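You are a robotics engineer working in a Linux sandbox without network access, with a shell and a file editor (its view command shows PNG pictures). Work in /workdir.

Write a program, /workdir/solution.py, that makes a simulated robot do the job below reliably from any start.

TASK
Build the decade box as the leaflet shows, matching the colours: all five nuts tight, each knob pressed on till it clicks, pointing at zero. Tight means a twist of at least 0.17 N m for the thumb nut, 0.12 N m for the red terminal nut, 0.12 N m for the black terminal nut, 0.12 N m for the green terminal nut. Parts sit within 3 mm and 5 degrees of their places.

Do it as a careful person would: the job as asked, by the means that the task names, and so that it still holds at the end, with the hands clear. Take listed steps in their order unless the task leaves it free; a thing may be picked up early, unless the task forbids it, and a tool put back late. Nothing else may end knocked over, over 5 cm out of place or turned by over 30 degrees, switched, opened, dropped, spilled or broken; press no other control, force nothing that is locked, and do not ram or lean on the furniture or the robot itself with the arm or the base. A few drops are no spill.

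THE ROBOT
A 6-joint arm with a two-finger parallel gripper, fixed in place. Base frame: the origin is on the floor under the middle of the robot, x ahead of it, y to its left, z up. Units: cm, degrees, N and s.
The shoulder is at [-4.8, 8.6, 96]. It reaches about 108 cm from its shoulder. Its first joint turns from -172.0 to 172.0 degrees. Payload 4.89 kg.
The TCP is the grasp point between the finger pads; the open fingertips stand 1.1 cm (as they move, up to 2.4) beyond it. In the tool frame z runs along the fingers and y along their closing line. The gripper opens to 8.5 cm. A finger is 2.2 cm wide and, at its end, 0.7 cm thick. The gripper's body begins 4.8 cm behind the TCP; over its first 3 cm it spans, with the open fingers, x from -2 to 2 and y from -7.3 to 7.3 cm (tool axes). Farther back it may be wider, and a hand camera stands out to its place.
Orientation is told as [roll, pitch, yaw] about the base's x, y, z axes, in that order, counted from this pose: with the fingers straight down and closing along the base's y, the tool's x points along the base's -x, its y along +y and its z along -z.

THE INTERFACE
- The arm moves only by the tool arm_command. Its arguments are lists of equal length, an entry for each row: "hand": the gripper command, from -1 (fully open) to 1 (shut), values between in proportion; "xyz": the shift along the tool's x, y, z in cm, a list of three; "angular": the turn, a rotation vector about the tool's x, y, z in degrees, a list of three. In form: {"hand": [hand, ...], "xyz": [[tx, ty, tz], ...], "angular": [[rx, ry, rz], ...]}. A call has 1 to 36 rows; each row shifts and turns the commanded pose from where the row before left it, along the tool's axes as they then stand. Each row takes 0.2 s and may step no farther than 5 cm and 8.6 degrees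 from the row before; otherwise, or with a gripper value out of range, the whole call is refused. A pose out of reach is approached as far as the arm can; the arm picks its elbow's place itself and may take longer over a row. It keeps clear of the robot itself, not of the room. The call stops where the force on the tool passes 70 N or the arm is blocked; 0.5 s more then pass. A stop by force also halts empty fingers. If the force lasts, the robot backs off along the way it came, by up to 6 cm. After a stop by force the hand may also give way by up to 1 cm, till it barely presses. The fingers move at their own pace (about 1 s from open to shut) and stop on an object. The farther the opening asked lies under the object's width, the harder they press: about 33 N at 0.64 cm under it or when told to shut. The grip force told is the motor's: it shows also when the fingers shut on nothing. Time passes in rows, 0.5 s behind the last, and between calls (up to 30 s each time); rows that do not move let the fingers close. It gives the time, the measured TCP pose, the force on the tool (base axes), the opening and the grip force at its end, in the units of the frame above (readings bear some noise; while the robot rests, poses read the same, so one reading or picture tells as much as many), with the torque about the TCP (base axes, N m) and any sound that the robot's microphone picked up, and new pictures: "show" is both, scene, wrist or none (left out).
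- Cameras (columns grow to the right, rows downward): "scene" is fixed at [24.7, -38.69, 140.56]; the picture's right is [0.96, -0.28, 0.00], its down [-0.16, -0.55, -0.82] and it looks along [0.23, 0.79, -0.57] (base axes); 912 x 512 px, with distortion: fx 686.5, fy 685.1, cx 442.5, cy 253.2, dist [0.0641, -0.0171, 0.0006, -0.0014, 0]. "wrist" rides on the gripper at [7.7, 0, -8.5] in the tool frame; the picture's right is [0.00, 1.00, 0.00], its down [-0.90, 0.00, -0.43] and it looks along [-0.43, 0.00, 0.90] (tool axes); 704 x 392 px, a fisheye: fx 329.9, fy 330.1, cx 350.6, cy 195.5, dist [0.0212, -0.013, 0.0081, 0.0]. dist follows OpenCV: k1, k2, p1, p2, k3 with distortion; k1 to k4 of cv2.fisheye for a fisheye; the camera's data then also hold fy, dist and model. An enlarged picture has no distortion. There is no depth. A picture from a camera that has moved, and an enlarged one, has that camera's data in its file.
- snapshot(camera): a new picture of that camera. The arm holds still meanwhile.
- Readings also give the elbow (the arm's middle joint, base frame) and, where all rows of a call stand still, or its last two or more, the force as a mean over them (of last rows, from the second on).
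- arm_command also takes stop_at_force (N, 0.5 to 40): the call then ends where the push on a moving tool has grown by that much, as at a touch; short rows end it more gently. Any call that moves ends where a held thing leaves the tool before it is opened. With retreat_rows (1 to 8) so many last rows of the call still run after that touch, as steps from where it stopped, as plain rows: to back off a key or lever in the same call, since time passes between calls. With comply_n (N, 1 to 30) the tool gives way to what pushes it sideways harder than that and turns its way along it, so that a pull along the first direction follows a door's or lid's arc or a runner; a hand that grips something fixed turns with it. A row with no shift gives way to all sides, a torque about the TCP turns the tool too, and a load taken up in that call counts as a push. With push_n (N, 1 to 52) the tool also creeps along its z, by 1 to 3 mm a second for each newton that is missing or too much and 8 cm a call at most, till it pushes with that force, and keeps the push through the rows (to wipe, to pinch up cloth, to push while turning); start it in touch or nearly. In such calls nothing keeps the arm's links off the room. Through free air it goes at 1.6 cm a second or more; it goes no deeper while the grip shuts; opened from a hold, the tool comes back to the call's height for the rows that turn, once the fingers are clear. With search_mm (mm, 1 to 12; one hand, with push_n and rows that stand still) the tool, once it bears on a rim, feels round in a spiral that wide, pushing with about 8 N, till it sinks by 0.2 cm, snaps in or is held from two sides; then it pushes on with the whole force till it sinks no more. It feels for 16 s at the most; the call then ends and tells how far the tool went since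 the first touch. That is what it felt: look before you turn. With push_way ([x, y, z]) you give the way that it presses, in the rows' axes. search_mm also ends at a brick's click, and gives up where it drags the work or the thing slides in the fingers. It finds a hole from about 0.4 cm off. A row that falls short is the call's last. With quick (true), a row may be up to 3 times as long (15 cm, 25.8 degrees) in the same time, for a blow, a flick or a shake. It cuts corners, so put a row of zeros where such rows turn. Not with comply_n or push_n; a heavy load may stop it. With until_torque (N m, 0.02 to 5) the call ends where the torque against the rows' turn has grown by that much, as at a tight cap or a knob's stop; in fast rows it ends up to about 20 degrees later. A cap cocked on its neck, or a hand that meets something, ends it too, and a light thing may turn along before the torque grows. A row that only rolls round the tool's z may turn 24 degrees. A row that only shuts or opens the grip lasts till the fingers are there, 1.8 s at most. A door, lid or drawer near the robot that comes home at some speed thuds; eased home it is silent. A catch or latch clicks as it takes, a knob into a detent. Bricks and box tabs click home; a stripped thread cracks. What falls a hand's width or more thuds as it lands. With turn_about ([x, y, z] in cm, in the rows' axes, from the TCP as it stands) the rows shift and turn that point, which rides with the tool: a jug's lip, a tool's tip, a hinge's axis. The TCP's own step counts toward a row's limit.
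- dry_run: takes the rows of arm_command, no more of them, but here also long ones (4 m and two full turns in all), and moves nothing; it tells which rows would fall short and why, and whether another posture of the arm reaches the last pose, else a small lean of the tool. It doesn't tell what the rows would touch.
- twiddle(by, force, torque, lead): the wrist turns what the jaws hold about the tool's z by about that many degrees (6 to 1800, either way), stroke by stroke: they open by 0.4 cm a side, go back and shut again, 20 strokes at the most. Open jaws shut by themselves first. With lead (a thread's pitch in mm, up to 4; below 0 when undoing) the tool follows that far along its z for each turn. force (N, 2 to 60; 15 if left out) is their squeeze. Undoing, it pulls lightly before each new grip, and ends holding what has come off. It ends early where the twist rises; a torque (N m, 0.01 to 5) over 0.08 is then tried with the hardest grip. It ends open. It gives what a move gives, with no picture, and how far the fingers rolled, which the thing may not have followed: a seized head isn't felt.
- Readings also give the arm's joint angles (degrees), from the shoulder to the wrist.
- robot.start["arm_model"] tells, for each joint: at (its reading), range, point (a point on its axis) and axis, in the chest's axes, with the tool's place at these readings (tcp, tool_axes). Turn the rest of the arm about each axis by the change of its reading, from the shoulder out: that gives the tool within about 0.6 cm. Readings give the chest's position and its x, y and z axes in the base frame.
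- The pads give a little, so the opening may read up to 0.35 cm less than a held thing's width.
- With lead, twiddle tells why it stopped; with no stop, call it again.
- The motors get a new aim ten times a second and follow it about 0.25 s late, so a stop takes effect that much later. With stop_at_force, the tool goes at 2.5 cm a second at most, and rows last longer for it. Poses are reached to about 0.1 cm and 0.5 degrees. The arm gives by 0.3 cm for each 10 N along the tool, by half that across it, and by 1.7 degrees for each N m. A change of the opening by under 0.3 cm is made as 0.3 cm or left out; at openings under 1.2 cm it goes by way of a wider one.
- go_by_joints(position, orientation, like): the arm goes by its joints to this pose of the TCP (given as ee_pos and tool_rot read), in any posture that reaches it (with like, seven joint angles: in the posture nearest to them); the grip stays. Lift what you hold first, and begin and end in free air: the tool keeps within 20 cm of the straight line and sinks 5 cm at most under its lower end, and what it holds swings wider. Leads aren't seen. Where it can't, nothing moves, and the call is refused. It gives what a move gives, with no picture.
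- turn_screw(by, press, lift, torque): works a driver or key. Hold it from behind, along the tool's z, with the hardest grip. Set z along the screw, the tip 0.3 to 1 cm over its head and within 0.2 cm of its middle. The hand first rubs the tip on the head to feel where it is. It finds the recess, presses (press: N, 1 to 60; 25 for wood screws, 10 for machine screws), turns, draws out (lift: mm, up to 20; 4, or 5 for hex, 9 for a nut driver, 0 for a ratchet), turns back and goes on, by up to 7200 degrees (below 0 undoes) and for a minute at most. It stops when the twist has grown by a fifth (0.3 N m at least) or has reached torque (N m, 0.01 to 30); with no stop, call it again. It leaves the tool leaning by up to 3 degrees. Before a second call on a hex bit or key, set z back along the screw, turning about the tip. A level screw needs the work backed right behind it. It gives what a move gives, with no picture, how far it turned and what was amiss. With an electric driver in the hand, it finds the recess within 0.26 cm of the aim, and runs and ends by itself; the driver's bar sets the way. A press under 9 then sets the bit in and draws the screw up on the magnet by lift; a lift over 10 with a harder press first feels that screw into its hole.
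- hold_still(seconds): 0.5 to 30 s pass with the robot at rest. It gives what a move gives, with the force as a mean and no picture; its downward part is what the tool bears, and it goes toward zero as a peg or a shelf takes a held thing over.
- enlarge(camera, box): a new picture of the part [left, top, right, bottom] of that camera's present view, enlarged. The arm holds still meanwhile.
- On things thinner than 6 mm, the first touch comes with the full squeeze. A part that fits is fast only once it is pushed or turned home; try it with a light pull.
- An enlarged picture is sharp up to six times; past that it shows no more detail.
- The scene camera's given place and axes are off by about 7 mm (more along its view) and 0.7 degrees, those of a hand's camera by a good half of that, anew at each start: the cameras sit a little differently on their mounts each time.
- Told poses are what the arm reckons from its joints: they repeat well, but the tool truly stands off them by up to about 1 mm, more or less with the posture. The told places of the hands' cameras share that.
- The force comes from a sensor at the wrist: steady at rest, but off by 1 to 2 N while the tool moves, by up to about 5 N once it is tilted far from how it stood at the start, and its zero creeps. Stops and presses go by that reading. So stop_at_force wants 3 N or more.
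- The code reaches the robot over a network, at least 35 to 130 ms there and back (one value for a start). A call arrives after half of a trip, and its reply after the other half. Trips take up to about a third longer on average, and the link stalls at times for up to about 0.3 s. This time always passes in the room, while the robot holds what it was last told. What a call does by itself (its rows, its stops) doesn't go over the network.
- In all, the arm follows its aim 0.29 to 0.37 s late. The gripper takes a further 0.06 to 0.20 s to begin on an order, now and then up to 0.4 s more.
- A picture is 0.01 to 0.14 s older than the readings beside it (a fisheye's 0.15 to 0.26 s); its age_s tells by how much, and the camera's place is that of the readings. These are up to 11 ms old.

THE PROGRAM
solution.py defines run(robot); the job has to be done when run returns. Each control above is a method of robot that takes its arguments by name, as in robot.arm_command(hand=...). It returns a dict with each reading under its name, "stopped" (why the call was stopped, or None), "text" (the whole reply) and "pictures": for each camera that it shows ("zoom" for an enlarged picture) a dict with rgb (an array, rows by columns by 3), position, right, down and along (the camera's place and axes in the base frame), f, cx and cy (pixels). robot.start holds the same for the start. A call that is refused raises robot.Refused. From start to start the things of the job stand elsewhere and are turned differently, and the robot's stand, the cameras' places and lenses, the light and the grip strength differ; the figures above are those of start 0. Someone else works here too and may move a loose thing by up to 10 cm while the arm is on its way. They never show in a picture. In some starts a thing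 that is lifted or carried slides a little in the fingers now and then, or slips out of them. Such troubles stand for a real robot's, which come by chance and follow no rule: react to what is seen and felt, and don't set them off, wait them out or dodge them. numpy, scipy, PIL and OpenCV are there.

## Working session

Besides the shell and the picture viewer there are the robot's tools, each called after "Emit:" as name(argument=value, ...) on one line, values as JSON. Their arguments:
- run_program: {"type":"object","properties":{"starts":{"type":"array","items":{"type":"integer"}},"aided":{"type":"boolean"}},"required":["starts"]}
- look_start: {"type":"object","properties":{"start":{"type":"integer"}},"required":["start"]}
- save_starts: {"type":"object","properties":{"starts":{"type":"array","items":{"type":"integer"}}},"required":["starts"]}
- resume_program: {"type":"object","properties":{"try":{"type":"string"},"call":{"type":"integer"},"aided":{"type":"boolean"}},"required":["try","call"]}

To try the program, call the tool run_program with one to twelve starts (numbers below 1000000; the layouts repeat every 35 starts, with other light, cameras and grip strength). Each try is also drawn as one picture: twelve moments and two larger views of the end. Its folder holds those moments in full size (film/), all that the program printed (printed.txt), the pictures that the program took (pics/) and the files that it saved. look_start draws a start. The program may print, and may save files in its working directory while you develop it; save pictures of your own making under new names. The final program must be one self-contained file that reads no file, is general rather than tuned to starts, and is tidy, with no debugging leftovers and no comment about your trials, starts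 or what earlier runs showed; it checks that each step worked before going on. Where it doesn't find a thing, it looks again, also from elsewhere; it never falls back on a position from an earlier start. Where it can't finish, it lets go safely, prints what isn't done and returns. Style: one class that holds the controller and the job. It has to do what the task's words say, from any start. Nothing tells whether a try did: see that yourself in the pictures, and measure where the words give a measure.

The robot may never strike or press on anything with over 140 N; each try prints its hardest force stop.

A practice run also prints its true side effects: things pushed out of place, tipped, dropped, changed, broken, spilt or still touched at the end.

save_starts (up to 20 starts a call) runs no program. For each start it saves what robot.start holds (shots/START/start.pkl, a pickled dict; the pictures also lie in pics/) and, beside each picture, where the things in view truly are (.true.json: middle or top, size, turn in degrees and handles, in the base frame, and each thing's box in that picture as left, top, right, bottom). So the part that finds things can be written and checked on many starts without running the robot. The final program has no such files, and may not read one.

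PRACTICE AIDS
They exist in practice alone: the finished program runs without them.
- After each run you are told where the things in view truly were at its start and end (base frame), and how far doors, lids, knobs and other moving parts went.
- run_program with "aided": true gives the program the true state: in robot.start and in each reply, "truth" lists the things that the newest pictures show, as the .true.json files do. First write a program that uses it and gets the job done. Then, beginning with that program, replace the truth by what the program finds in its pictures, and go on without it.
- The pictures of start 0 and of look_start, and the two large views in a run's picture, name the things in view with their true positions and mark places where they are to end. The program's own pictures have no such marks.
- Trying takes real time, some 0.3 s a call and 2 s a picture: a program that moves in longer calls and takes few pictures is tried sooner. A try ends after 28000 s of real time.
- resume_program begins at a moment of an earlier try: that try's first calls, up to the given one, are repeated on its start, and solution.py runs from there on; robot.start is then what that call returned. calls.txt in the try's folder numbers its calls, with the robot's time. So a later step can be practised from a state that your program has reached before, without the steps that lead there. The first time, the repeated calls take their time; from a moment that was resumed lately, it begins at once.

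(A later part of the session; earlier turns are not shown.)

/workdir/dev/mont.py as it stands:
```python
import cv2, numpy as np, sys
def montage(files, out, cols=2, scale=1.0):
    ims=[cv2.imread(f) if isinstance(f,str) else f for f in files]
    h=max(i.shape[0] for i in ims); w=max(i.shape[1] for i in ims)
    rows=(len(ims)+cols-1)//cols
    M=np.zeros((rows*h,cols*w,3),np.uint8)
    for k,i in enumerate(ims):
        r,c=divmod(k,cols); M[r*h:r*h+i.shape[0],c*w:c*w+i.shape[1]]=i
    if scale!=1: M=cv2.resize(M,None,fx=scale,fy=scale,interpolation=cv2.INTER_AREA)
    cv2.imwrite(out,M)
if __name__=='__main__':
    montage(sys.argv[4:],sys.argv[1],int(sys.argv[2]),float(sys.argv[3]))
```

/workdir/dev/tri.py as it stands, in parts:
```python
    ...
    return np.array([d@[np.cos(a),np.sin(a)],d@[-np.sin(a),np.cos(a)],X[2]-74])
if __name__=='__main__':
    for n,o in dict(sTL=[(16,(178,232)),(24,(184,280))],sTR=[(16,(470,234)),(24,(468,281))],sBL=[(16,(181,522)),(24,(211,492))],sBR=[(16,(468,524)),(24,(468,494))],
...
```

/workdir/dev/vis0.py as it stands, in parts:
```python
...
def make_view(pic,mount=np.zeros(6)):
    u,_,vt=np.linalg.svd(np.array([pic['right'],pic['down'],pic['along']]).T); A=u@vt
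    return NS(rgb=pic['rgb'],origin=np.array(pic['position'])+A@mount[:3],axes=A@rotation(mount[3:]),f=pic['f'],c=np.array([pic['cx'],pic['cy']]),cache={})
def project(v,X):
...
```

View /workdir/view/m1.png

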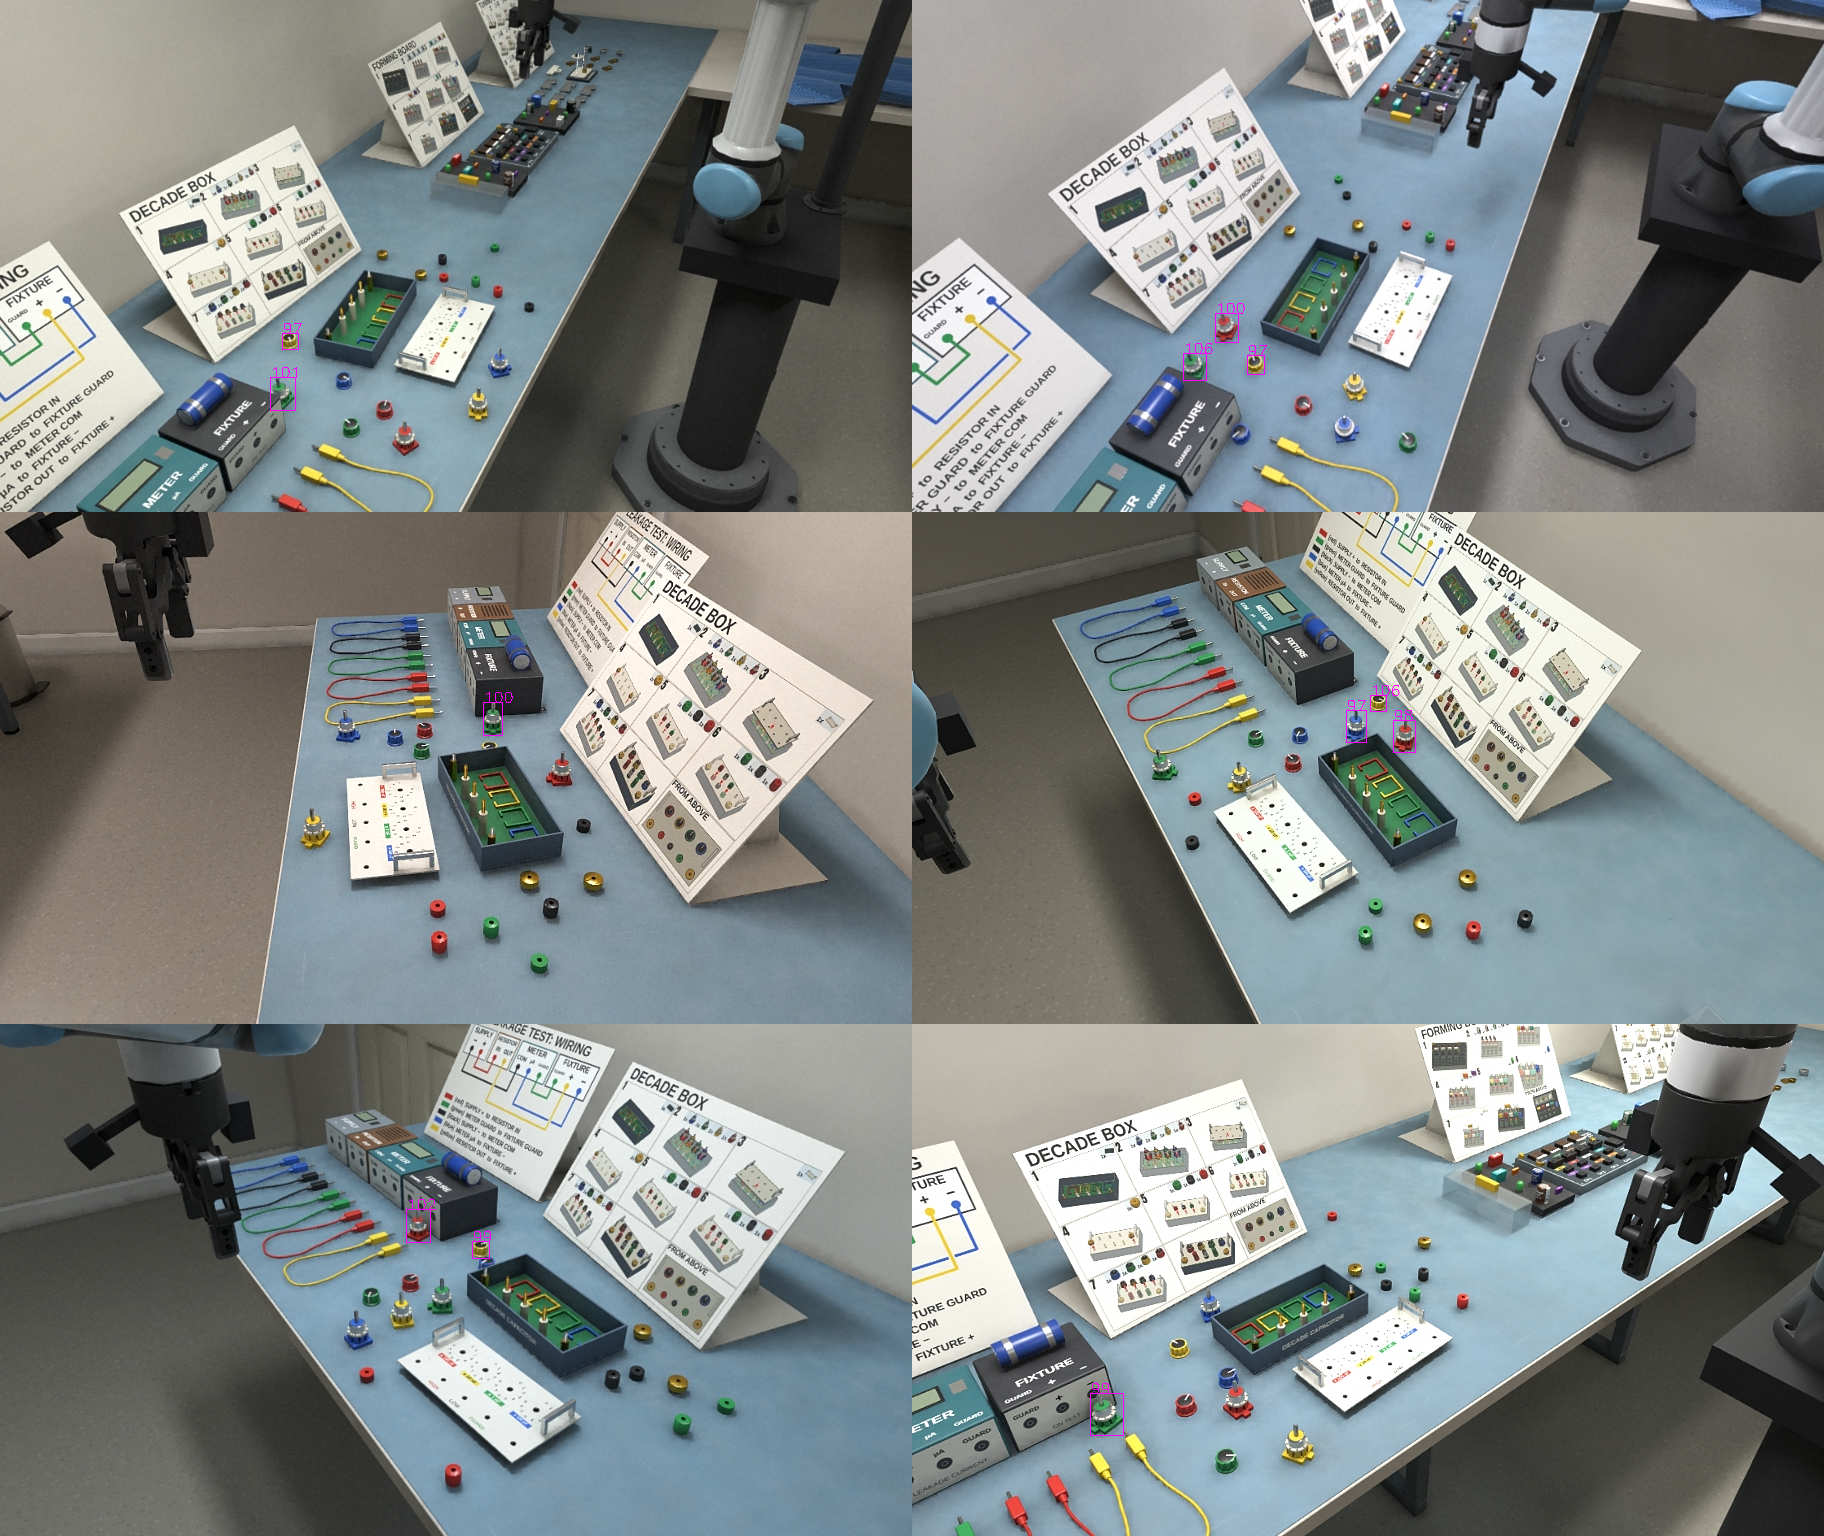

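```bash
cd /workdir
cat > dev/vision.py <<'EOF'
"""Builds the decade box: switch decks, dial panel, thumb nuts, collars, terminal nuts, knobs.

Units are cm, degrees and N. A pose is a 4 x 4 matrix in the base frame. Things are modelled as
stacks of cylinders and boxes, and are found by matching those models to the wrist pictures.
"""
from types import SimpleNamespace

import cv2
import numpy as np
from scipy import ndimage
from scipy.optimize import least_squares
from scipy.spatial.transform import Rotation

# ---------------------------------------------------------------- geometry

UP = np.array([0.0, 0.0, 1.0])


def pose(xyz=(0, 0, 0), yaw=0.0, turn=(0, 0, 0)):
    """The pose at xyz, turned by the rotation vector `turn` and then by yaw about z."""
    out = np.eye(4)
    out[:3, :3] = (Rotation.from_euler("z", yaw, degrees=True)
                   * Rotation.from_rotvec(turn, degrees=True)).as_matrix()
    out[:3, 3] = xyz
    return out


def shifted(frame, shift):
    out = frame.copy()
    out[:3, 3] += shift
    return out


def apply(frame, points):
    return np.asarray(points, float) @ frame[:3, :3].T + frame[:3, 3]


def inverse(frame):
    return np.linalg.inv(frame)


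def turn_of(frame):
    return Rotation.from_matrix(frame[:3, :3]).as_rotvec(degrees=True)


def yaw_of(frame):
    return np.degrees(np.arctan2(-frame[0, 1], frame[1, 1]))


def tilt_of(frame):
    return np.degrees(np.arccos(np.clip(frame[2, 2], -1, 1)))


def wrap(angle):
    return (angle + 180) % 360 - 180


def heading(angle):
    return np.array([np.cos(np.radians(angle)), np.sin(np.radians(angle)), 0.0])


def length(vector):
    return np.linalg.norm(vector, axis=-1)


def grid(half_x, half_y, step):
    """Level offsets that fill a rectangle about the origin."""
    xs, ys = (step * np.arange(-round(h / step), round(h / step) + 1) for h in (half_x, half_y))
    x, y = np.meshgrid(xs, ys, indexing="ij")
    return np.stack([x.ravel(), y.ravel(), np.zeros(x.size)], axis=1)


# ---------------------------------------------------------------- models of the things

PAINTS = {"red": (175, 40, 35), "yellow": (200, 160, 30), "green": (35, 135, 65),
          "blue": (35, 70, 180), "brass": (170, 125, 25), "black": (48, 46, 46),
          "hole": (8, 8, 8), "white": (215, 212, 200), "metal": (130, 130, 130),
          "board": (45, 105, 60), "steel": (55, 68, 82), "bench": (105, 130, 148),
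          "hand": (25, 25, 25)}
PAINT_NAMES = list(PAINTS)
PAINT_LOGS = np.log(np.array(list(PAINTS.values())) + 12.0)

DIALS = {"red": (-6.9, 2.2), "yellow": (-2.3, 2.2), "green": (2.3, 2.2), "blue": (6.9, 2.2)}
POSTS = {"red": (-4.2, -3.2), "black": (0.0, -3.2), "green": (4.2, -3.2)}
STUDS = [(-9.1, -3.6), (9.1, -3.6)]
HANDLES = [(-10.1, 2.2), (10.1, 2.2)]
BOARD_TOP, SEAT_TOP, RIM, PANEL_TOP, STUD_TOP, POST_TOP = 0.8, 1.2, 4.4, 4.6, 5.6, 6.7
PANEL_REST, HANDLE_TOP = 1.4, 2.8


def disc(paint, radius, bottom, top, at=(0, 0)):
    return SimpleNamespace(round=True, paint=PAINT_NAMES.index(paint),
                           middle=np.array([*at, (bottom + top) / 2]),
                           half=np.array([radius, radius, (top - bottom) / 2]))


def block(paint, half, bottom, top, at=(0, 0)):
    return SimpleNamespace(round=False, paint=PAINT_NAMES.index(paint),
                           middle=np.array([*at, (bottom + top) / 2]),
                           half=np.array([*half, (top - bottom) / 2]))


def part_shape(kind, colour):
    """A small part, standing on its foot. A deck's key lies along -y, a knob points along +y."""
    if kind == "deck":
        return [block(colour, (1.49, 1.49), 0.03, 0.57), block(colour, (0.49, 0.35), 0.03, 0.57, (0, -1.84)),
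                disc(colour, 1.25, 0.57, 2.05), disc("white", 1.42, 2.05, 2.22),
                disc("metal", 1.08, 2.22, 3.42), disc(colour, 0.89, 3.42, 3.44),
                disc("metal", 0.3, 3.44, 5.25)]
    if kind == "knob":
        return [disc(colour, 1.4, 0, 0.2), disc(colour, 1.21, 0.2, 1.72), disc("black", 0.99, 1.72, 1.75),
                block("white", (0.08, 0.62), 1.72, 1.77, (0, 0.65)),
                block("metal", (0.08, 0.05), 0.2, 1.72, (0, 1.22)), disc("hole", 0.32, -0.002, 0)]
    foot, radius, top = {"collar": (0, 0.92, 1.2), "nut": (0.15, 0.87, 2.1), "thumb": (0.3, 1.18, 1.6)}[kind]
    stem = [disc("brass", 0.65, 0, foot)] if foot else []
    return stem + [disc(colour, radius, foot, top), disc("hole", 0.275, -0.002, top + 0.002)]


def case_shape():
    shape = [block("steel", (11, 0.12), 0, RIM, (0, y)) for y in (-5.48, 5.48)]
    shape += [block("steel", (0.12, 5.6), 0, RIM, (x, 0)) for x in (-10.88, 10.88)]
    shape += [block("board", (10.76, 5.36), 0, BOARD_TOP)]
    for colour, (x, y) in DIALS.items():
        shape += [block(colour, (1.85, 0.15), BOARD_TOP, SEAT_TOP, (x, y + 1.7))]
        for side in (-1, 1):
            shape += [block(colour, (0.15, 1.85), BOARD_TOP, SEAT_TOP, (x + 1.7 * side, y)),
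                      block(colour, (0.5, 0.15), BOARD_TOP, SEAT_TOP, (x + 1.07 * side, y - 1.7))]
    for at in POSTS.values():
        shape += [disc("metal", 0.6, BOARD_TOP, RIM - 0.01, at), disc("white", 0.6, RIM - 0.01, RIM, at),
                  disc("brass", 0.24, RIM, POST_TOP - 0.1, at)]
    for at in STUDS:
        shape += [disc("metal", 0.5, BOARD_TOP, RIM, at), disc("metal", 0.24, RIM, STUD_TOP - 0.1, at)]
    return shape


def panel_shape():
    shape = [block("white", (11, 5.6), 0, 0.2)]
    for colour, (x, y) in DIALS.items():
        shape += [disc("hole", 0.41, 0.2, 0.202, (x, y)), block(colour, (1.6, 0.35), 0.2, 0.202, (x, -0.5))]
    shape += [disc("hole", 0.35, 0.2, 0.202, at) for at in [*POSTS.values(), *STUDS]]
    for x, y in HANDLES:
        shape += [block("metal", (0.3, 2.5), HANDLE_TOP - 0.8, HANDLE_TOP, (x, y))]
        shape += [block("metal", (0.3, 0.3), 0.2, HANDLE_TOP - 0.8, (x, y + dy)) for dy in (-2.2, 2.2)]
    return shape


def fingertip(opening):
    """How far the fingertips stand beyond the TCP."""
    return np.interp(opening, [0, 2, 3.2, 4.5, 6.5, 8.5], [2.4, 2.43, 2.35, 2.19, 1.8, 1.1])


def finger_shape(opening):
    """What the fingers hide from the wrist camera, in the tool frame."""
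    tip, shape = fingertip(opening), []
    for side in (-1, 1):
        shape += [block("hand", (1.2, 0.45), tip - 3.8, tip + 0.1, (0, side * (opening / 2 + 0.42))),
                  block("hand", (1.0, 0.75), tip - 3.8, tip - 0.2, (0, side * (opening / 2 + 0.9))),
                  block("hand", (2.1, 2.2), -9, tip - 3.2, (0, side * (opening / 2 + 2.2)))]
    return shape


def cast(scene, origin, rays):
    """For each ray: the paint, the index of the body and the distance of what it meets first."""
    paint = np.full(len(rays), PAINT_NAMES.index("bench"))
    body, depth = np.full(len(rays), -1), np.full(len(rays), np.inf)
    for index, (shape, frame) in enumerate(scene):
        start, way = apply(inverse(frame), origin), rays @ frame[:3, :3] + 1e-12
        for solid in shape:
            offset = start - solid.middle
            slabs = (-solid.half - offset) / way, (solid.half - offset) / way
            near, far = np.minimum(*slabs).max(axis=1), np.maximum(*slabs).min(axis=1)
            if solid.round:
                a, b = (way[:, :2] ** 2).sum(axis=1), way[:, :2] @ offset[:2]
                gap = b * b - a * (offset[:2] @ offset[:2] - solid.half[0] ** 2)
                root = np.sqrt(np.maximum(gap, 0))
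                near, far = np.maximum(near, (-b - root) / a), np.minimum(far, (-b + root) / a)
            hit = (near < far) & (near > 0) & (near < depth)
            paint[hit], body[hit], depth[hit] = solid.paint, index, near[hit]
    return paint, body, depth


def outline(shape, eye, spacing):
    """Points on the edges of a shape as seen from `eye`, and the edges' directions there."""
    points, tangents = [], []

    def add_line(a, b):
        count = int(length(b - a) / spacing)
        points.extend(a + (b - a) * (i + 0.5) / count for i in range(count))
        tangents.extend([(b - a) / max(length(b - a), 1e-9)] * count)

    for solid in shape:
        middle, half = solid.middle, solid.half
        levels = [half[2] * UP, -half[2] * UP] if half[2] > 0.02 else [half[2] * UP]
        if solid.round:
            angles = np.linspace(0, 2 * np.pi, max(32, int(6.3 * half[0] / spacing)), endpoint=False)
            ring = np.stack([np.cos(angles), np.sin(angles), 0 * angles], axis=1)
            for level in levels:
                points.extend(middle + level + half[0] * ring)
                tangents.extend(np.cross(UP, ring))
            to_eye = (eye - middle)[:2]
            spread = np.degrees(np.arccos(min(1, half[0] / max(length(to_eye), 1e-9))))
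            bearing = np.degrees(np.arctan2(to_eye[1], to_eye[0]))
            corners = [middle + half[0] * heading(bearing + side * spread) for side in (-1, 1)]
        else:
            corners = [middle + half * signs for signs in ((1, 1, 0), (-1, 1, 0), (-1, -1, 0), (1, -1, 0))]
            for level in levels:
                for i in range(4):
                    add_line(corners[i - 1] + level, corners[i] + level)
        if solid.round:
            for corner in corners:
                add_line(corner - half[2] * UP, corner + half[2] * UP)
    return np.array(points), np.array(tangents)


# ---------------------------------------------------------------- pictures

def make_view(picture, mount=np.eye(4)):
    """A picture with its camera's pose, corrected for how the camera sits on its mount."""
    left, _, right = np.linalg.svd(np.array([picture["right"], picture["down"], picture["along"]]).T)
    told = pose(picture["position"])
    told[:3, :3] = left @ right
    logs = np.log(cv2.GaussianBlur(picture["rgb"].astype(np.float32), (0, 0), 0.8) + 12)
    return SimpleNamespace(told=told, frame=told @ mount, logs=logs, rgb=picture["rgb"],
                           focal=np.array([picture["f"], picture.get("fy", picture["f"])]),
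                           centre=np.array([picture["cx"], picture["cy"]]),
                           fisheye=picture.get("model") == "fisheye", dist=picture.get("dist"))


def project(view, points):
    local = apply(inverse(view.frame), points)
    flat = local[..., :2] / np.maximum(local[..., 2:], 1e-3)
    if view.dist is not None:
        r = np.maximum(length(flat), 1e-9)
        if view.fisheye:
            angle = np.arctan(r)
            scale = angle / r * (1 + sum(k * angle ** (2 * i + 2) for i, k in enumerate(view.dist)))
        else:
            r = np.minimum(r, 1.2)
            scale = 1 + view.dist[0] * r ** 2 + view.dist[1] * r ** 4
        flat = flat * scale[..., None]
    return flat * view.focal + view.centre


def in_picture(view, pixels, margin=2):
    size = np.array(view.logs.shape[1::-1])
    inside = ((pixels > margin) & (pixels < size - 1 - margin)).all(axis=-1)
    return inside & (length(pixels - view.centre) < 1.07 * view.focal[0]) if view.fisheye else inside


def sample(image, pixels):
    """The image's values at a two-dimensional array of pixel positions."""
    pixels = pixels.astype(np.float32)
    return cv2.remap(image, pixels[..., 0], pixels[..., 1], cv2.INTER_LINEAR, borderMode=cv2.BORDER_REPLICATE)


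def rays_to(view, points):
    rays = points - view.frame[:3, 3]
    return rays / length(rays)[..., None]


def visible_edges(view, shape, frame, others, spacing):
    """The shape's edge points that should show as a change of colour in this view."""
    eye = view.frame[:3, 3]
    local, tangents = outline(shape, apply(inverse(frame), eye), spacing)
    points = apply(frame, local)
    across = np.cross(rays_to(view, points), tangents @ frame[:3, :3].T)
    across /= np.maximum(length(across), 1e-9)[:, None]
    scene = [(shape, frame), *others]
    sides = [cast(scene, eye, rays_to(view, points + step * across)) for step in (-0.012, 0.012)]
    (paint_a, _, depth_a), (paint_b, _, depth_b) = sides
    change = PAINT_LOGS[paint_b] - PAINT_LOGS[paint_a]
    grey = change.mean(axis=1, keepdims=True)
    shiny = np.isin(np.stack([paint_a, paint_b]), PAINT_NAMES.index("metal")).any(axis=0)
    change -= grey * np.where(shiny, 1, np.where(length(change - grey) > 0.6, 0.85, 0))[:, None]
    hidden = np.isin(np.stack([paint_a, paint_b]), PAINT_NAMES.index("hand")).any(axis=0)
    keep = ((length(change) > 0.55) & ~hidden & in_picture(view, project(view, points), 6)
            & (np.minimum(depth_a, depth_b) > length(points - eye) - 0.08))
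    normals = project(view, points + 0.01 * across) - project(view, points)
    return SimpleNamespace(view=view, local=local[keep], paints=np.stack([paint_a, paint_b], axis=1)[keep],
                           normals=normals[keep] / length(normals[keep])[:, None],
                           change=change[keep] / length(change[keep])[:, None])


def trace_edges(edges, frame, reach):
    """Looks within `reach` cm across each edge for the change of colour that is expected there."""
    view, points = edges.view, apply(frame, edges.local)
    edges.scale = length(points - view.frame[:3, 3]) / view.focal[0]
    pixels, span = project(view, points), reach / np.median(edges.scale) + 1.5
    steps = np.arange(-span - 1.5, span + 1.6, 0.5)
    strips = sample(view.logs, pixels[:, None] + steps[:, None] * edges.normals[:, None])
    profile = np.einsum("nsc,nc->ns", strips, edges.change)
    rise, steps = profile[:, 6:] - profile[:, :-6], steps[3:-3]
    best = np.clip((rise * np.exp(-0.5 * (steps / span) ** 2)).argmax(axis=1), 1, len(steps) - 2)
    before, peak, after = (rise[np.arange(len(best)), best + i] for i in (-1, 0, 1))
    nudge = np.clip(0.5 * (before - after) / np.minimum(before - 2 * peak + after, -1e-6), -1, 1)
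    edges.found = pixels + (steps[best] + 0.5 * nudge)[:, None] * edges.normals
    edges.clear = peak > 0.09


def edge_errors(edges, frame):
    misses = project(edges.view, apply(frame, edges.local)) - edges.found
    return (misses * edges.normals).sum(axis=1) * edges.scale


def fit(views, shape, guess, slack, others=(), reaches=(0.25, 0.12, 0.06, 0.04), spacing=0.1):
    """Refines a pose on the edges in the pictures.

    `slack` tells how far the guess may be off in x, y, z and in turns about these (the shape's axes).
    The result holds the pose and the share of the expected edges that were seen.
    """
    slack = np.array(slack, float)
    free, change, result = slack > 0, np.zeros(6), SimpleNamespace(pose=guess, share=0.0, edges=[])

    def moved(values):
        change[free] = values
        return guess @ pose(change[:3], turn=change[3:])

    for reach in reaches:
        seen = [visible_edges(view, shape, result.pose, [*others, *view.blinds], spacing) for view in views]
        seen = [edges for edges in seen if len(edges.local) > 5]
        if not seen:
            return result
        for edges in seen:
            trace_edges(edges, result.pose, reach)
        soft = max(reach / 4, 0.012)

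        def cost(values):
            errors = np.concatenate([edge_errors(e, moved(values))[e.clear] for e in seen]) / soft
            return np.concatenate([np.sign(errors) * np.sqrt(np.log1p(errors ** 2)), 3 * values / slack[free]])

        result.pose = moved(least_squares(cost, change[free], x_scale=slack[free], max_nfev=15).x)
    for edges in seen:
        edges.good = edges.clear & (abs(edge_errors(edges, result.pose)) < 0.03 + 0.7 * edges.scale)
    result.edges, result.share = seen, np.concatenate([edges.good for edges in seen]).mean()
    return result
EOF
cat > dev/tools.py <<'EOF'
import cv2, numpy as np
from mont import montage
def overlay(V,view,res,scale=1):
    im=view.rgb[...,::-1].copy()
    for e in res.edges:
        if e.view is view:
            for u,g in zip(V.project(view,V.apply(res.pose,e.local)),e.good):
                cv2.circle(im,tuple(int(round(x*16)) for x in u),18,(255,0,255) if g else (0,255,255),-1,cv2.LINE_AA,4)
    return im
EOF
cat > dev/t1.py <<'EOF'
import sys,pickle,time; sys.path.insert(0,'dev')
import vision as V
from vision import *
from tools import *
np.set_printoptions(precision=3,suppress=True,linewidth=160)
L=pickle.load(open('runs/004_start0/log.pkl','rb'));he=np.load('dev/he0.npy')
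M=pose(he[:3],turn=he[3:])
def tool(l): 
    T=np.diag([-1.,1,-1,1]);R=np.eye(4);R[:3,:3]=Rotation.from_euler('xyz',l['tool_rot'],degrees=True).as_matrix();return shifted(R@T,l['ee_pos'])
W=[]
for l in L[:59]:
    v=make_view(l[1],M);v.blinds=[(finger_shape(l[2]['gripper_width']),tool(l[2]))];W.append(v)
print(inverse(tool(L[0][2]))@W[0].told)
ims=[]
for nm,sh,ids,g in [('panel',panel_shape(),[0,1,2,3,4,9,10,11],pose([50.2,40.1,75.4],-92)),('case',case_shape(),range(13,29,2),pose([64.7,39.6,74],-90)),
   ('deck',part_shape('deck','yellow'),[29,30],pose([38.05,39.1,74],-62)),('collar',part_shape('collar','red'),range(34,39),pose([38.1,23.6,74])),('nut',part_shape('nut','green'),range(39,44),pose([54,16,74])),
   ('thumb',part_shape('thumb','brass'),range(44,49),pose([75.6,15.3,74])),('knob',part_shape('knob','red'),range(49,54),pose([53.9,64.1,74],125))]:
    for i in ids:
        t=time.time()
        r=fit([W[i]],sh,g,[1,1,1,0,0,10 if nm in('panel','case','deck','knob') else 0],spacing=0.25 if nm in('panel','case') else 0.08)
        print(nm,i,r.pose[:3,3],round(yaw_of(r.pose),2),round(r.share,2),round(time.time()-t,2))
        if i in(1,10,13,30,36,41,46,51,29): ims.append(overlay(V,W[i],r))
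montage(ims,'view/m1.png',3,0.8)
EOF
python3 dev/t1.py
```

```text
[[ 0.001 -0.902 -0.431  7.69 ]
 [ 1.     0.001  0.    -0.05 ]
 [ 0.    -0.431  0.902 -8.47 ]
 [ 0.     0.     0.     1.   ]]
panel 0 [50.268 40.069 75.432] -91.88 0.65 0.1
panel 1 [50.282 40.076 75.424] -91.89 0.71 0.1
panel 2 [50.251 40.074 75.45 ] -91.88 0.83 0.08
panel 3 [50.25  40.089 75.428] -91.88 0.83 0.09
panel 4 [50.245 40.064 75.464] -91.88 0.75 0.1
panel 9 [50.252 40.062 75.425] -91.88 0.84 0.08
panel 10 [50.214 40.06  75.444] -91.8 0.82 0.1
panel 11 [50.213 40.073 75.459] -91.84 0.82 0.11
case 13 [64.758 39.608 73.956] -89.71 0.98 0.23
case 15 [64.72  39.577 73.992] -89.68 0.88 0.22
case 17 [64.744 39.586 74.019] -89.72 0.89 0.24
case 19 [64.732 39.61  73.956] -89.69 0.98 0.24
case 21 [64.718 39.632 73.98 ] -89.71 0.94 0.22
case 23 [64.803 39.607 73.956] -89.64 0.98 0.24
case 25 [64.759 39.654 73.92 ] -89.68 0.91 0.22
case 27 [64.786 39.55  73.89 ] -89.68 0.93 0.22
deck 29 [38.076 39.08  74.126] -61.5 0.97 0.06
deck 30 [37.99  39.056 74.282] -61.69 0.78 0.06
collar 34 [38.134 23.615 74.404] -0.0 1.0 0.02
collar 35 [38.018 23.65  74.299] -0.0 1.0 0.02
collar 36 [38.118 23.6   74.109] -0.0 1.0 0.02
collar 37 [38.058 23.551 74.307] -0.0 1.0 0.02
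collar 38 [38.078 23.706 74.274] -0.0 1.0 0.02
nut 39 [54.096 15.959 74.406] -0.0 0.82 0.03
nut 40 [54.092 15.94  73.974] -0.0 0.87 0.03
nut 41 [54.54  15.951 73.569] -0.0 0.78 0.03
nut 42 [54.064 15.967 74.016] -0.0 0.84 0.03
nut 43 [54.091 15.93  74.026] -0.0 0.85 0.03
thumb 44 [75.636 15.274 74.063] -0.0 0.96 0.03
thumb 45 [75.789 15.277 73.641] -0.0 0.89 0.03
thumb 46 [76.606 15.251 73.119] -0.0 0.63 0.04
thumb 47 [75.704 15.355 73.7  ] -0.0 0.9 0.03
thumb 48 [75.711 15.127 73.639] -0.0 0.9 0.04
knob 49 [53.95  64.114 73.915] 125.39 0.97 0.04
knob 50 [53.969 64.11  73.968] 125.62 0.9 0.05
knob 51 [54.036 64.116 73.943] 125.99 0.91 0.04
knob 52 [53.944 64.141 73.992] 123.94 0.91 0.05
knob 53 [53.947 64.079 73.951] 125.39 0.8 0.05
```

View /workdir/view/m1.png

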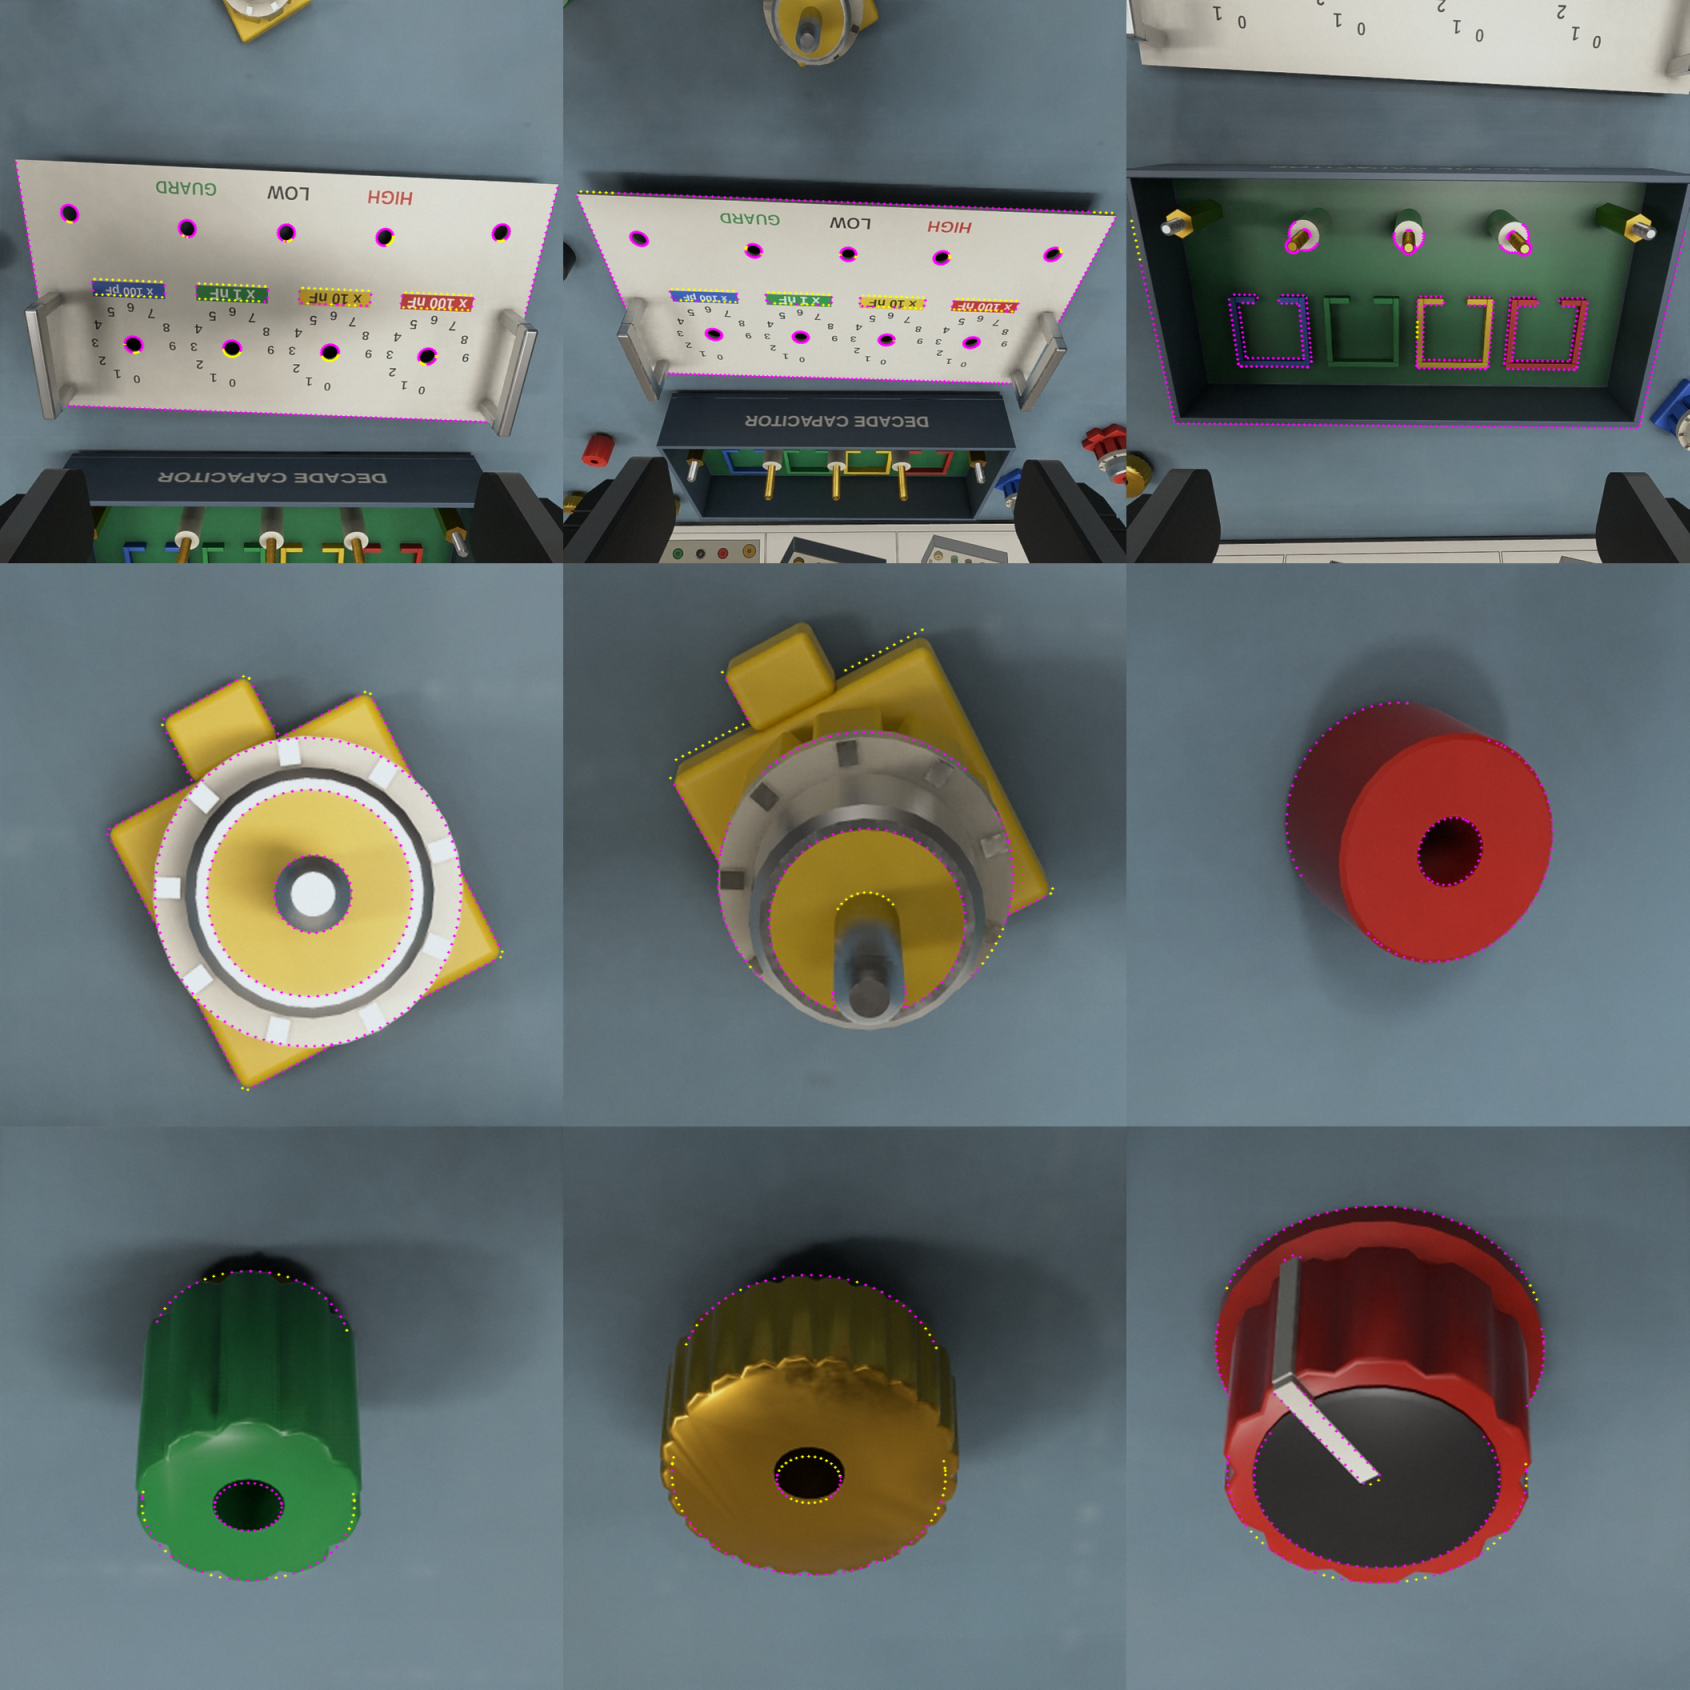

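```bash
cd /workdir; python3 - <<'EOF'
s=open('dev/vision.py').read()
s=s.replace('''def cast(scene, origin, rays):
    """For each ray: the paint, the index of the body and the distance of what it meets first."""
    paint = np.full(len(rays), PAINT_NAMES.index("bench"))
    body, depth = np.full(len(rays), -1), np.full(len(rays), np.inf)
    for index, (shape, frame) in enumerate(scene):
        start, way = apply(inverse(frame), origin), rays @ frame[:3, :3] + 1e-12
        for solid in shape:
            offset = start - solid.middle
            slabs = (-solid.half - offset) / way, (solid.half - offset) / way
''','''def cast(scene, origin, rays, shrink=0.0):
    """For each ray: the paint of what it meets first in a list of (shape, pose), and how far off."""
    paint, depth = np.full(len(rays), PAINT_NAMES.index("bench")), np.full(len(rays), np.inf)
    for shape, frame in scene:
        start, way = apply(inverse(frame), origin), rays @ frame[:3, :3] + 1e-12
        for solid in shape:
            offset, half = start - solid.middle, np.maximum(solid.half - shrink, 0)
            slabs = (-half - offset) / way, (half - offset) / way
''').replace("offset[:2] - solid.half[0] ** 2","offset[:2] - half[0] ** 2").replace('''            paint[hit], body[hit], depth[hit] = solid.paint, index, near[hit]
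    return paint, body, depth''','''            paint[hit], depth[hit] = solid.paint, near[hit]
    return paint, depth''')
s=s.replace('''    sides = [cast(scene, eye, rays_to(view, points + step * across)) for step in (-0.012, 0.012)]
    (paint_a, _, depth_a), (paint_b, _, depth_b) = sides
''','''    paint_a, paint_b = (cast(scene, eye, rays_to(view, points + step * across))[0] for step in (-0.012, 0.012))
    in_sight = cast(scene, eye, rays_to(view, points), shrink=0.005)[1] > length(points - eye)
''').replace('''    keep = ((length(change) > 0.55) & ~hidden & in_picture(view, project(view, points), 6)
            & (np.minimum(depth_a, depth_b) > length(points - eye) - 0.08))
''','''    keep = (length(change) > 0.55) & in_sight & ~hidden & in_picture(view, project(view, points), 6)
''')
s=s.replace("+ 12.0)","+ 25.0)").replace("0.8) + 12)","0.8) + 25)").replace("length(change) > 0.55","length(change) > 0.45").replace("length(change - grey) > 0.6","length(change - grey) > 0.5").replace("peak > 0.09","peak > 0.07")
open('dev/vision.py','w').write(s)
EOF
cat > dev/dims.py <<'EOF'
import sys,pickle,time,copy; sys.path.insert(0,'dev')
import vision as V
from vision import *
np.set_printoptions(precision=3,suppress=True,linewidth=160)
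def fitdims(views,shape,g,slack,spacing,others=(),its=(0.2,0.12,0.06,0.04),only=None):
    shape=copy.deepcopy(shape);sh0=copy.deepcopy(shape)
    for reach in its:
        g=fit(views,shape,g,slack,others,reaches=(reach,),spacing=spacing).pose
        E=[visible_edges(v,shape,g,[*others,*v.blinds],spacing) for v in views]
        for e in E:
            trace_edges(e,g,reach)
            U=np.stack([(e.local-s.middle)/s.half for s in shape],1)
            bad=np.stack([abs((np.hypot(U[:,i,0],U[:,i,1]) if s.round else abs(U[:,i,:2]).max(1))-1)+np.maximum(abs(U[:,i,2])-1,0) for i,s in enumerate(shape)],1)
            e.si=bad.argmin(1);e.U=U[np.arange(len(U)),e.si]
        def pack(sh): return np.array([[*s.middle[:2],*s.half[:2],s.middle[2]-s.half[2],s.middle[2]+s.half[2]] for s in sh])
        P0=pack(sh0);rd=np.array([s.round for s in shape]);thin=np.array([s.half[2]<0.02 for s in sh0])
        def un(x):
            P=x.reshape(-1,6).copy();P[rd,3]=P[rd,2];P[thin,4]=P[thin,5]-(P0[thin,5]-P0[thin,4])
            return np.c_[P[:,:2],(P[:,4]+P[:,5])/2],np.c_[P[:,2:4],(P[:,5]-P[:,4])/2]
        W=np.where((P0==0)&(np.arange(6)<2),300,5.)
        def cost(x):
            m,h=un(x);o=[]
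            for e in E:
                e.local=m[e.si]+h[e.si]*e.U;r=edge_errors(e,g)[e.clear]/max(reach/3,.02);o.append(np.sign(r)*np.sqrt(np.log1p(r*r)))
            return np.concatenate(o+[(W*(x.reshape(-1,6)-P0)).ravel()])
        m,h=un(least_squares(cost,pack(shape).ravel(),max_nfev=10).x)
        for s,a,b in zip(shape,m,h):
            s.middle=a;s.half=b
            if s.half[2]<0.02 : s.middle[2]+=0.0
        for s in shape:
            if PAINT_NAMES[s.paint]=='hole' and len(shape)<4: s.half[2]+=0.02
    cnt=np.bincount(np.concatenate([e.si for e in E]),minlength=len(shape))
    print('pose',g[:3,3],yaw_of(g))
    for s,p,c in zip(shape,pack(shape),cnt):
        if c>5: print('   ',PAINT_NAMES[s.paint],'disc' if s.round else 'block',p,c)
if __name__=='__main__':
    L=pickle.load(open('runs/004_start0/log.pkl','rb'));he=np.load('dev/he0.npy')
    M=pose(he[:3],turn=he[3:])
    def tool(l): 
        T=np.diag([-1.,1,-1,1]);R=np.eye(4);R[:3,:3]=Rotation.from_euler('xyz',l['tool_rot'],degrees=True).as_matrix();return shifted(R@T,l['ee_pos'])
    W=[]
    for l in L[:59]:
        v=make_view(l[1],M);v.blinds=[(finger_shape(l[2]['gripper_width']),tool(l[2]))];W.append(v)
    for nm,sh,ids,g in [('deck',part_shape('deck','yellow'),[29,30],pose([38.05,39.1,74],-62)),('collar',part_shape('collar','red'),range(34,39),pose([38.1,23.6,74.02])),('nut',part_shape('nut','green'),range(39,44),pose([54.07,15.95,74.02])),
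       ('thumb',part_shape('thumb','brass'),range(44,49),pose([75.63,15.27,74.04])),('knob',part_shape('knob','red'),range(49,54),pose([53.9,64.1,74.04],125))]:
        print(nm);fitdims([W[i] for i in ids],sh,g,[1,1,0,0,0,10 if nm in('deck','knob') else 0],0.08,its=(0.12,))
    r=fit([W[i] for i in range(10)],panel_shape(),pose([50.25,40.07,75.41],-91.88),[1,1,1,0,0,3],spacing=.25);print(r.pose,r.share)
    g=r.pose
    for i in (1,9,10,11):
        xs=np.arange(-12,12,0.02);ys=np.arange(6,-6,-0.02);X,Y=np.meshgrid(xs,ys)
        im=sample(W[i].rgb,project(W[i],apply(g,np.stack([X,Y,X*0+0.2],-1)))).astype(float)
        for x in(-6.9,6.9):
            ch=im.max(2)-im.min(2);k=abs(xs-x)<2.2
            m=ch[:,k]>50;rows=np.where((m.mean(1)>0.1)&(ys>-2)&(ys<1))[0];cols=np.where(m[rows].mean(0)>0.5)[0];print('label',ys[rows[[0,-1]]],xs[k][cols[[0,-1]]])
EOF
python3 dev/dims.py
```

```text
deck
pose [38.078 39.068 74.   ] -61.47688244736263
    yellow block [ 0.001 -0.001  1.47   1.484  0.121  0.749] 190
    yellow block [-0.    -1.824  0.467  0.359  0.104  0.707] 55
    white disc [-0.001 -0.     1.445  1.445  1.967  2.242] 211
    yellow disc [-0.001  0.     0.893  0.893  3.447  3.467] 132
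    metal disc [ 0.001 -0.     0.296  0.296  3.795  5.276] 100
collar
pose [38.106 23.633 74.02 ] -0.0
    red disc [ 0.    -0.     0.933  0.933  0.025  1.205] 504
    hole disc [-0.    -0.     0.28   0.28  -0.022  1.246] 160
nut
pose [54.077 15.951 74.02 ] -0.0
    green disc [-0.001  0.     0.885  0.885  0.334  2.054] 556
    hole disc [-0.    -0.     0.279  0.279 -0.022  2.124] 160
thumb
pose [75.643 15.271 74.04 ] -0.0
    brass disc [-0.001 -0.001  1.174  1.174  0.608  1.594] 615
    hole disc [-0.001 -0.     0.275  0.275 -0.022  1.636] 160
knob
pose [53.943 64.115 74.04 ] 124.9513052001843
    red disc [-0.     0.002  1.381  1.381  0.033  0.26 ] 439
    red disc [0.002 0.001 1.227 1.227 0.2   1.675] 232
    black disc [0.001 0.001 0.99  0.99  1.717 1.747] 353
    white block [0.002 0.688 0.094 0.592 1.779 1.793] 179
    metal block [0.    1.224 0.086 0.062 0.278 1.758] 17
[[-0.033  0.999  0.    50.252]
 [-0.999 -0.033  0.    40.071]
 [ 0.     0.     1.    75.436]
 [ 0.     0.     0.     1.   ]] 0.80891417733523
label [-0.04 -0.76] [-8.52 -5.3 ]
label [-0.08 -0.7 ] [5.34 8.44]
label [-0.06 -0.76] [-8.5  -5.28]
label [-0.08 -0.74] [5.34 8.48]
label [-0.06 -0.8 ] [-8.5  -5.28]
label [-0.08 -0.74] [5.32 8.5 ]
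label [-0.08 -0.8 ] [-8.52 -5.28]
label [-0.1  -0.76] [5.32 8.46]
```

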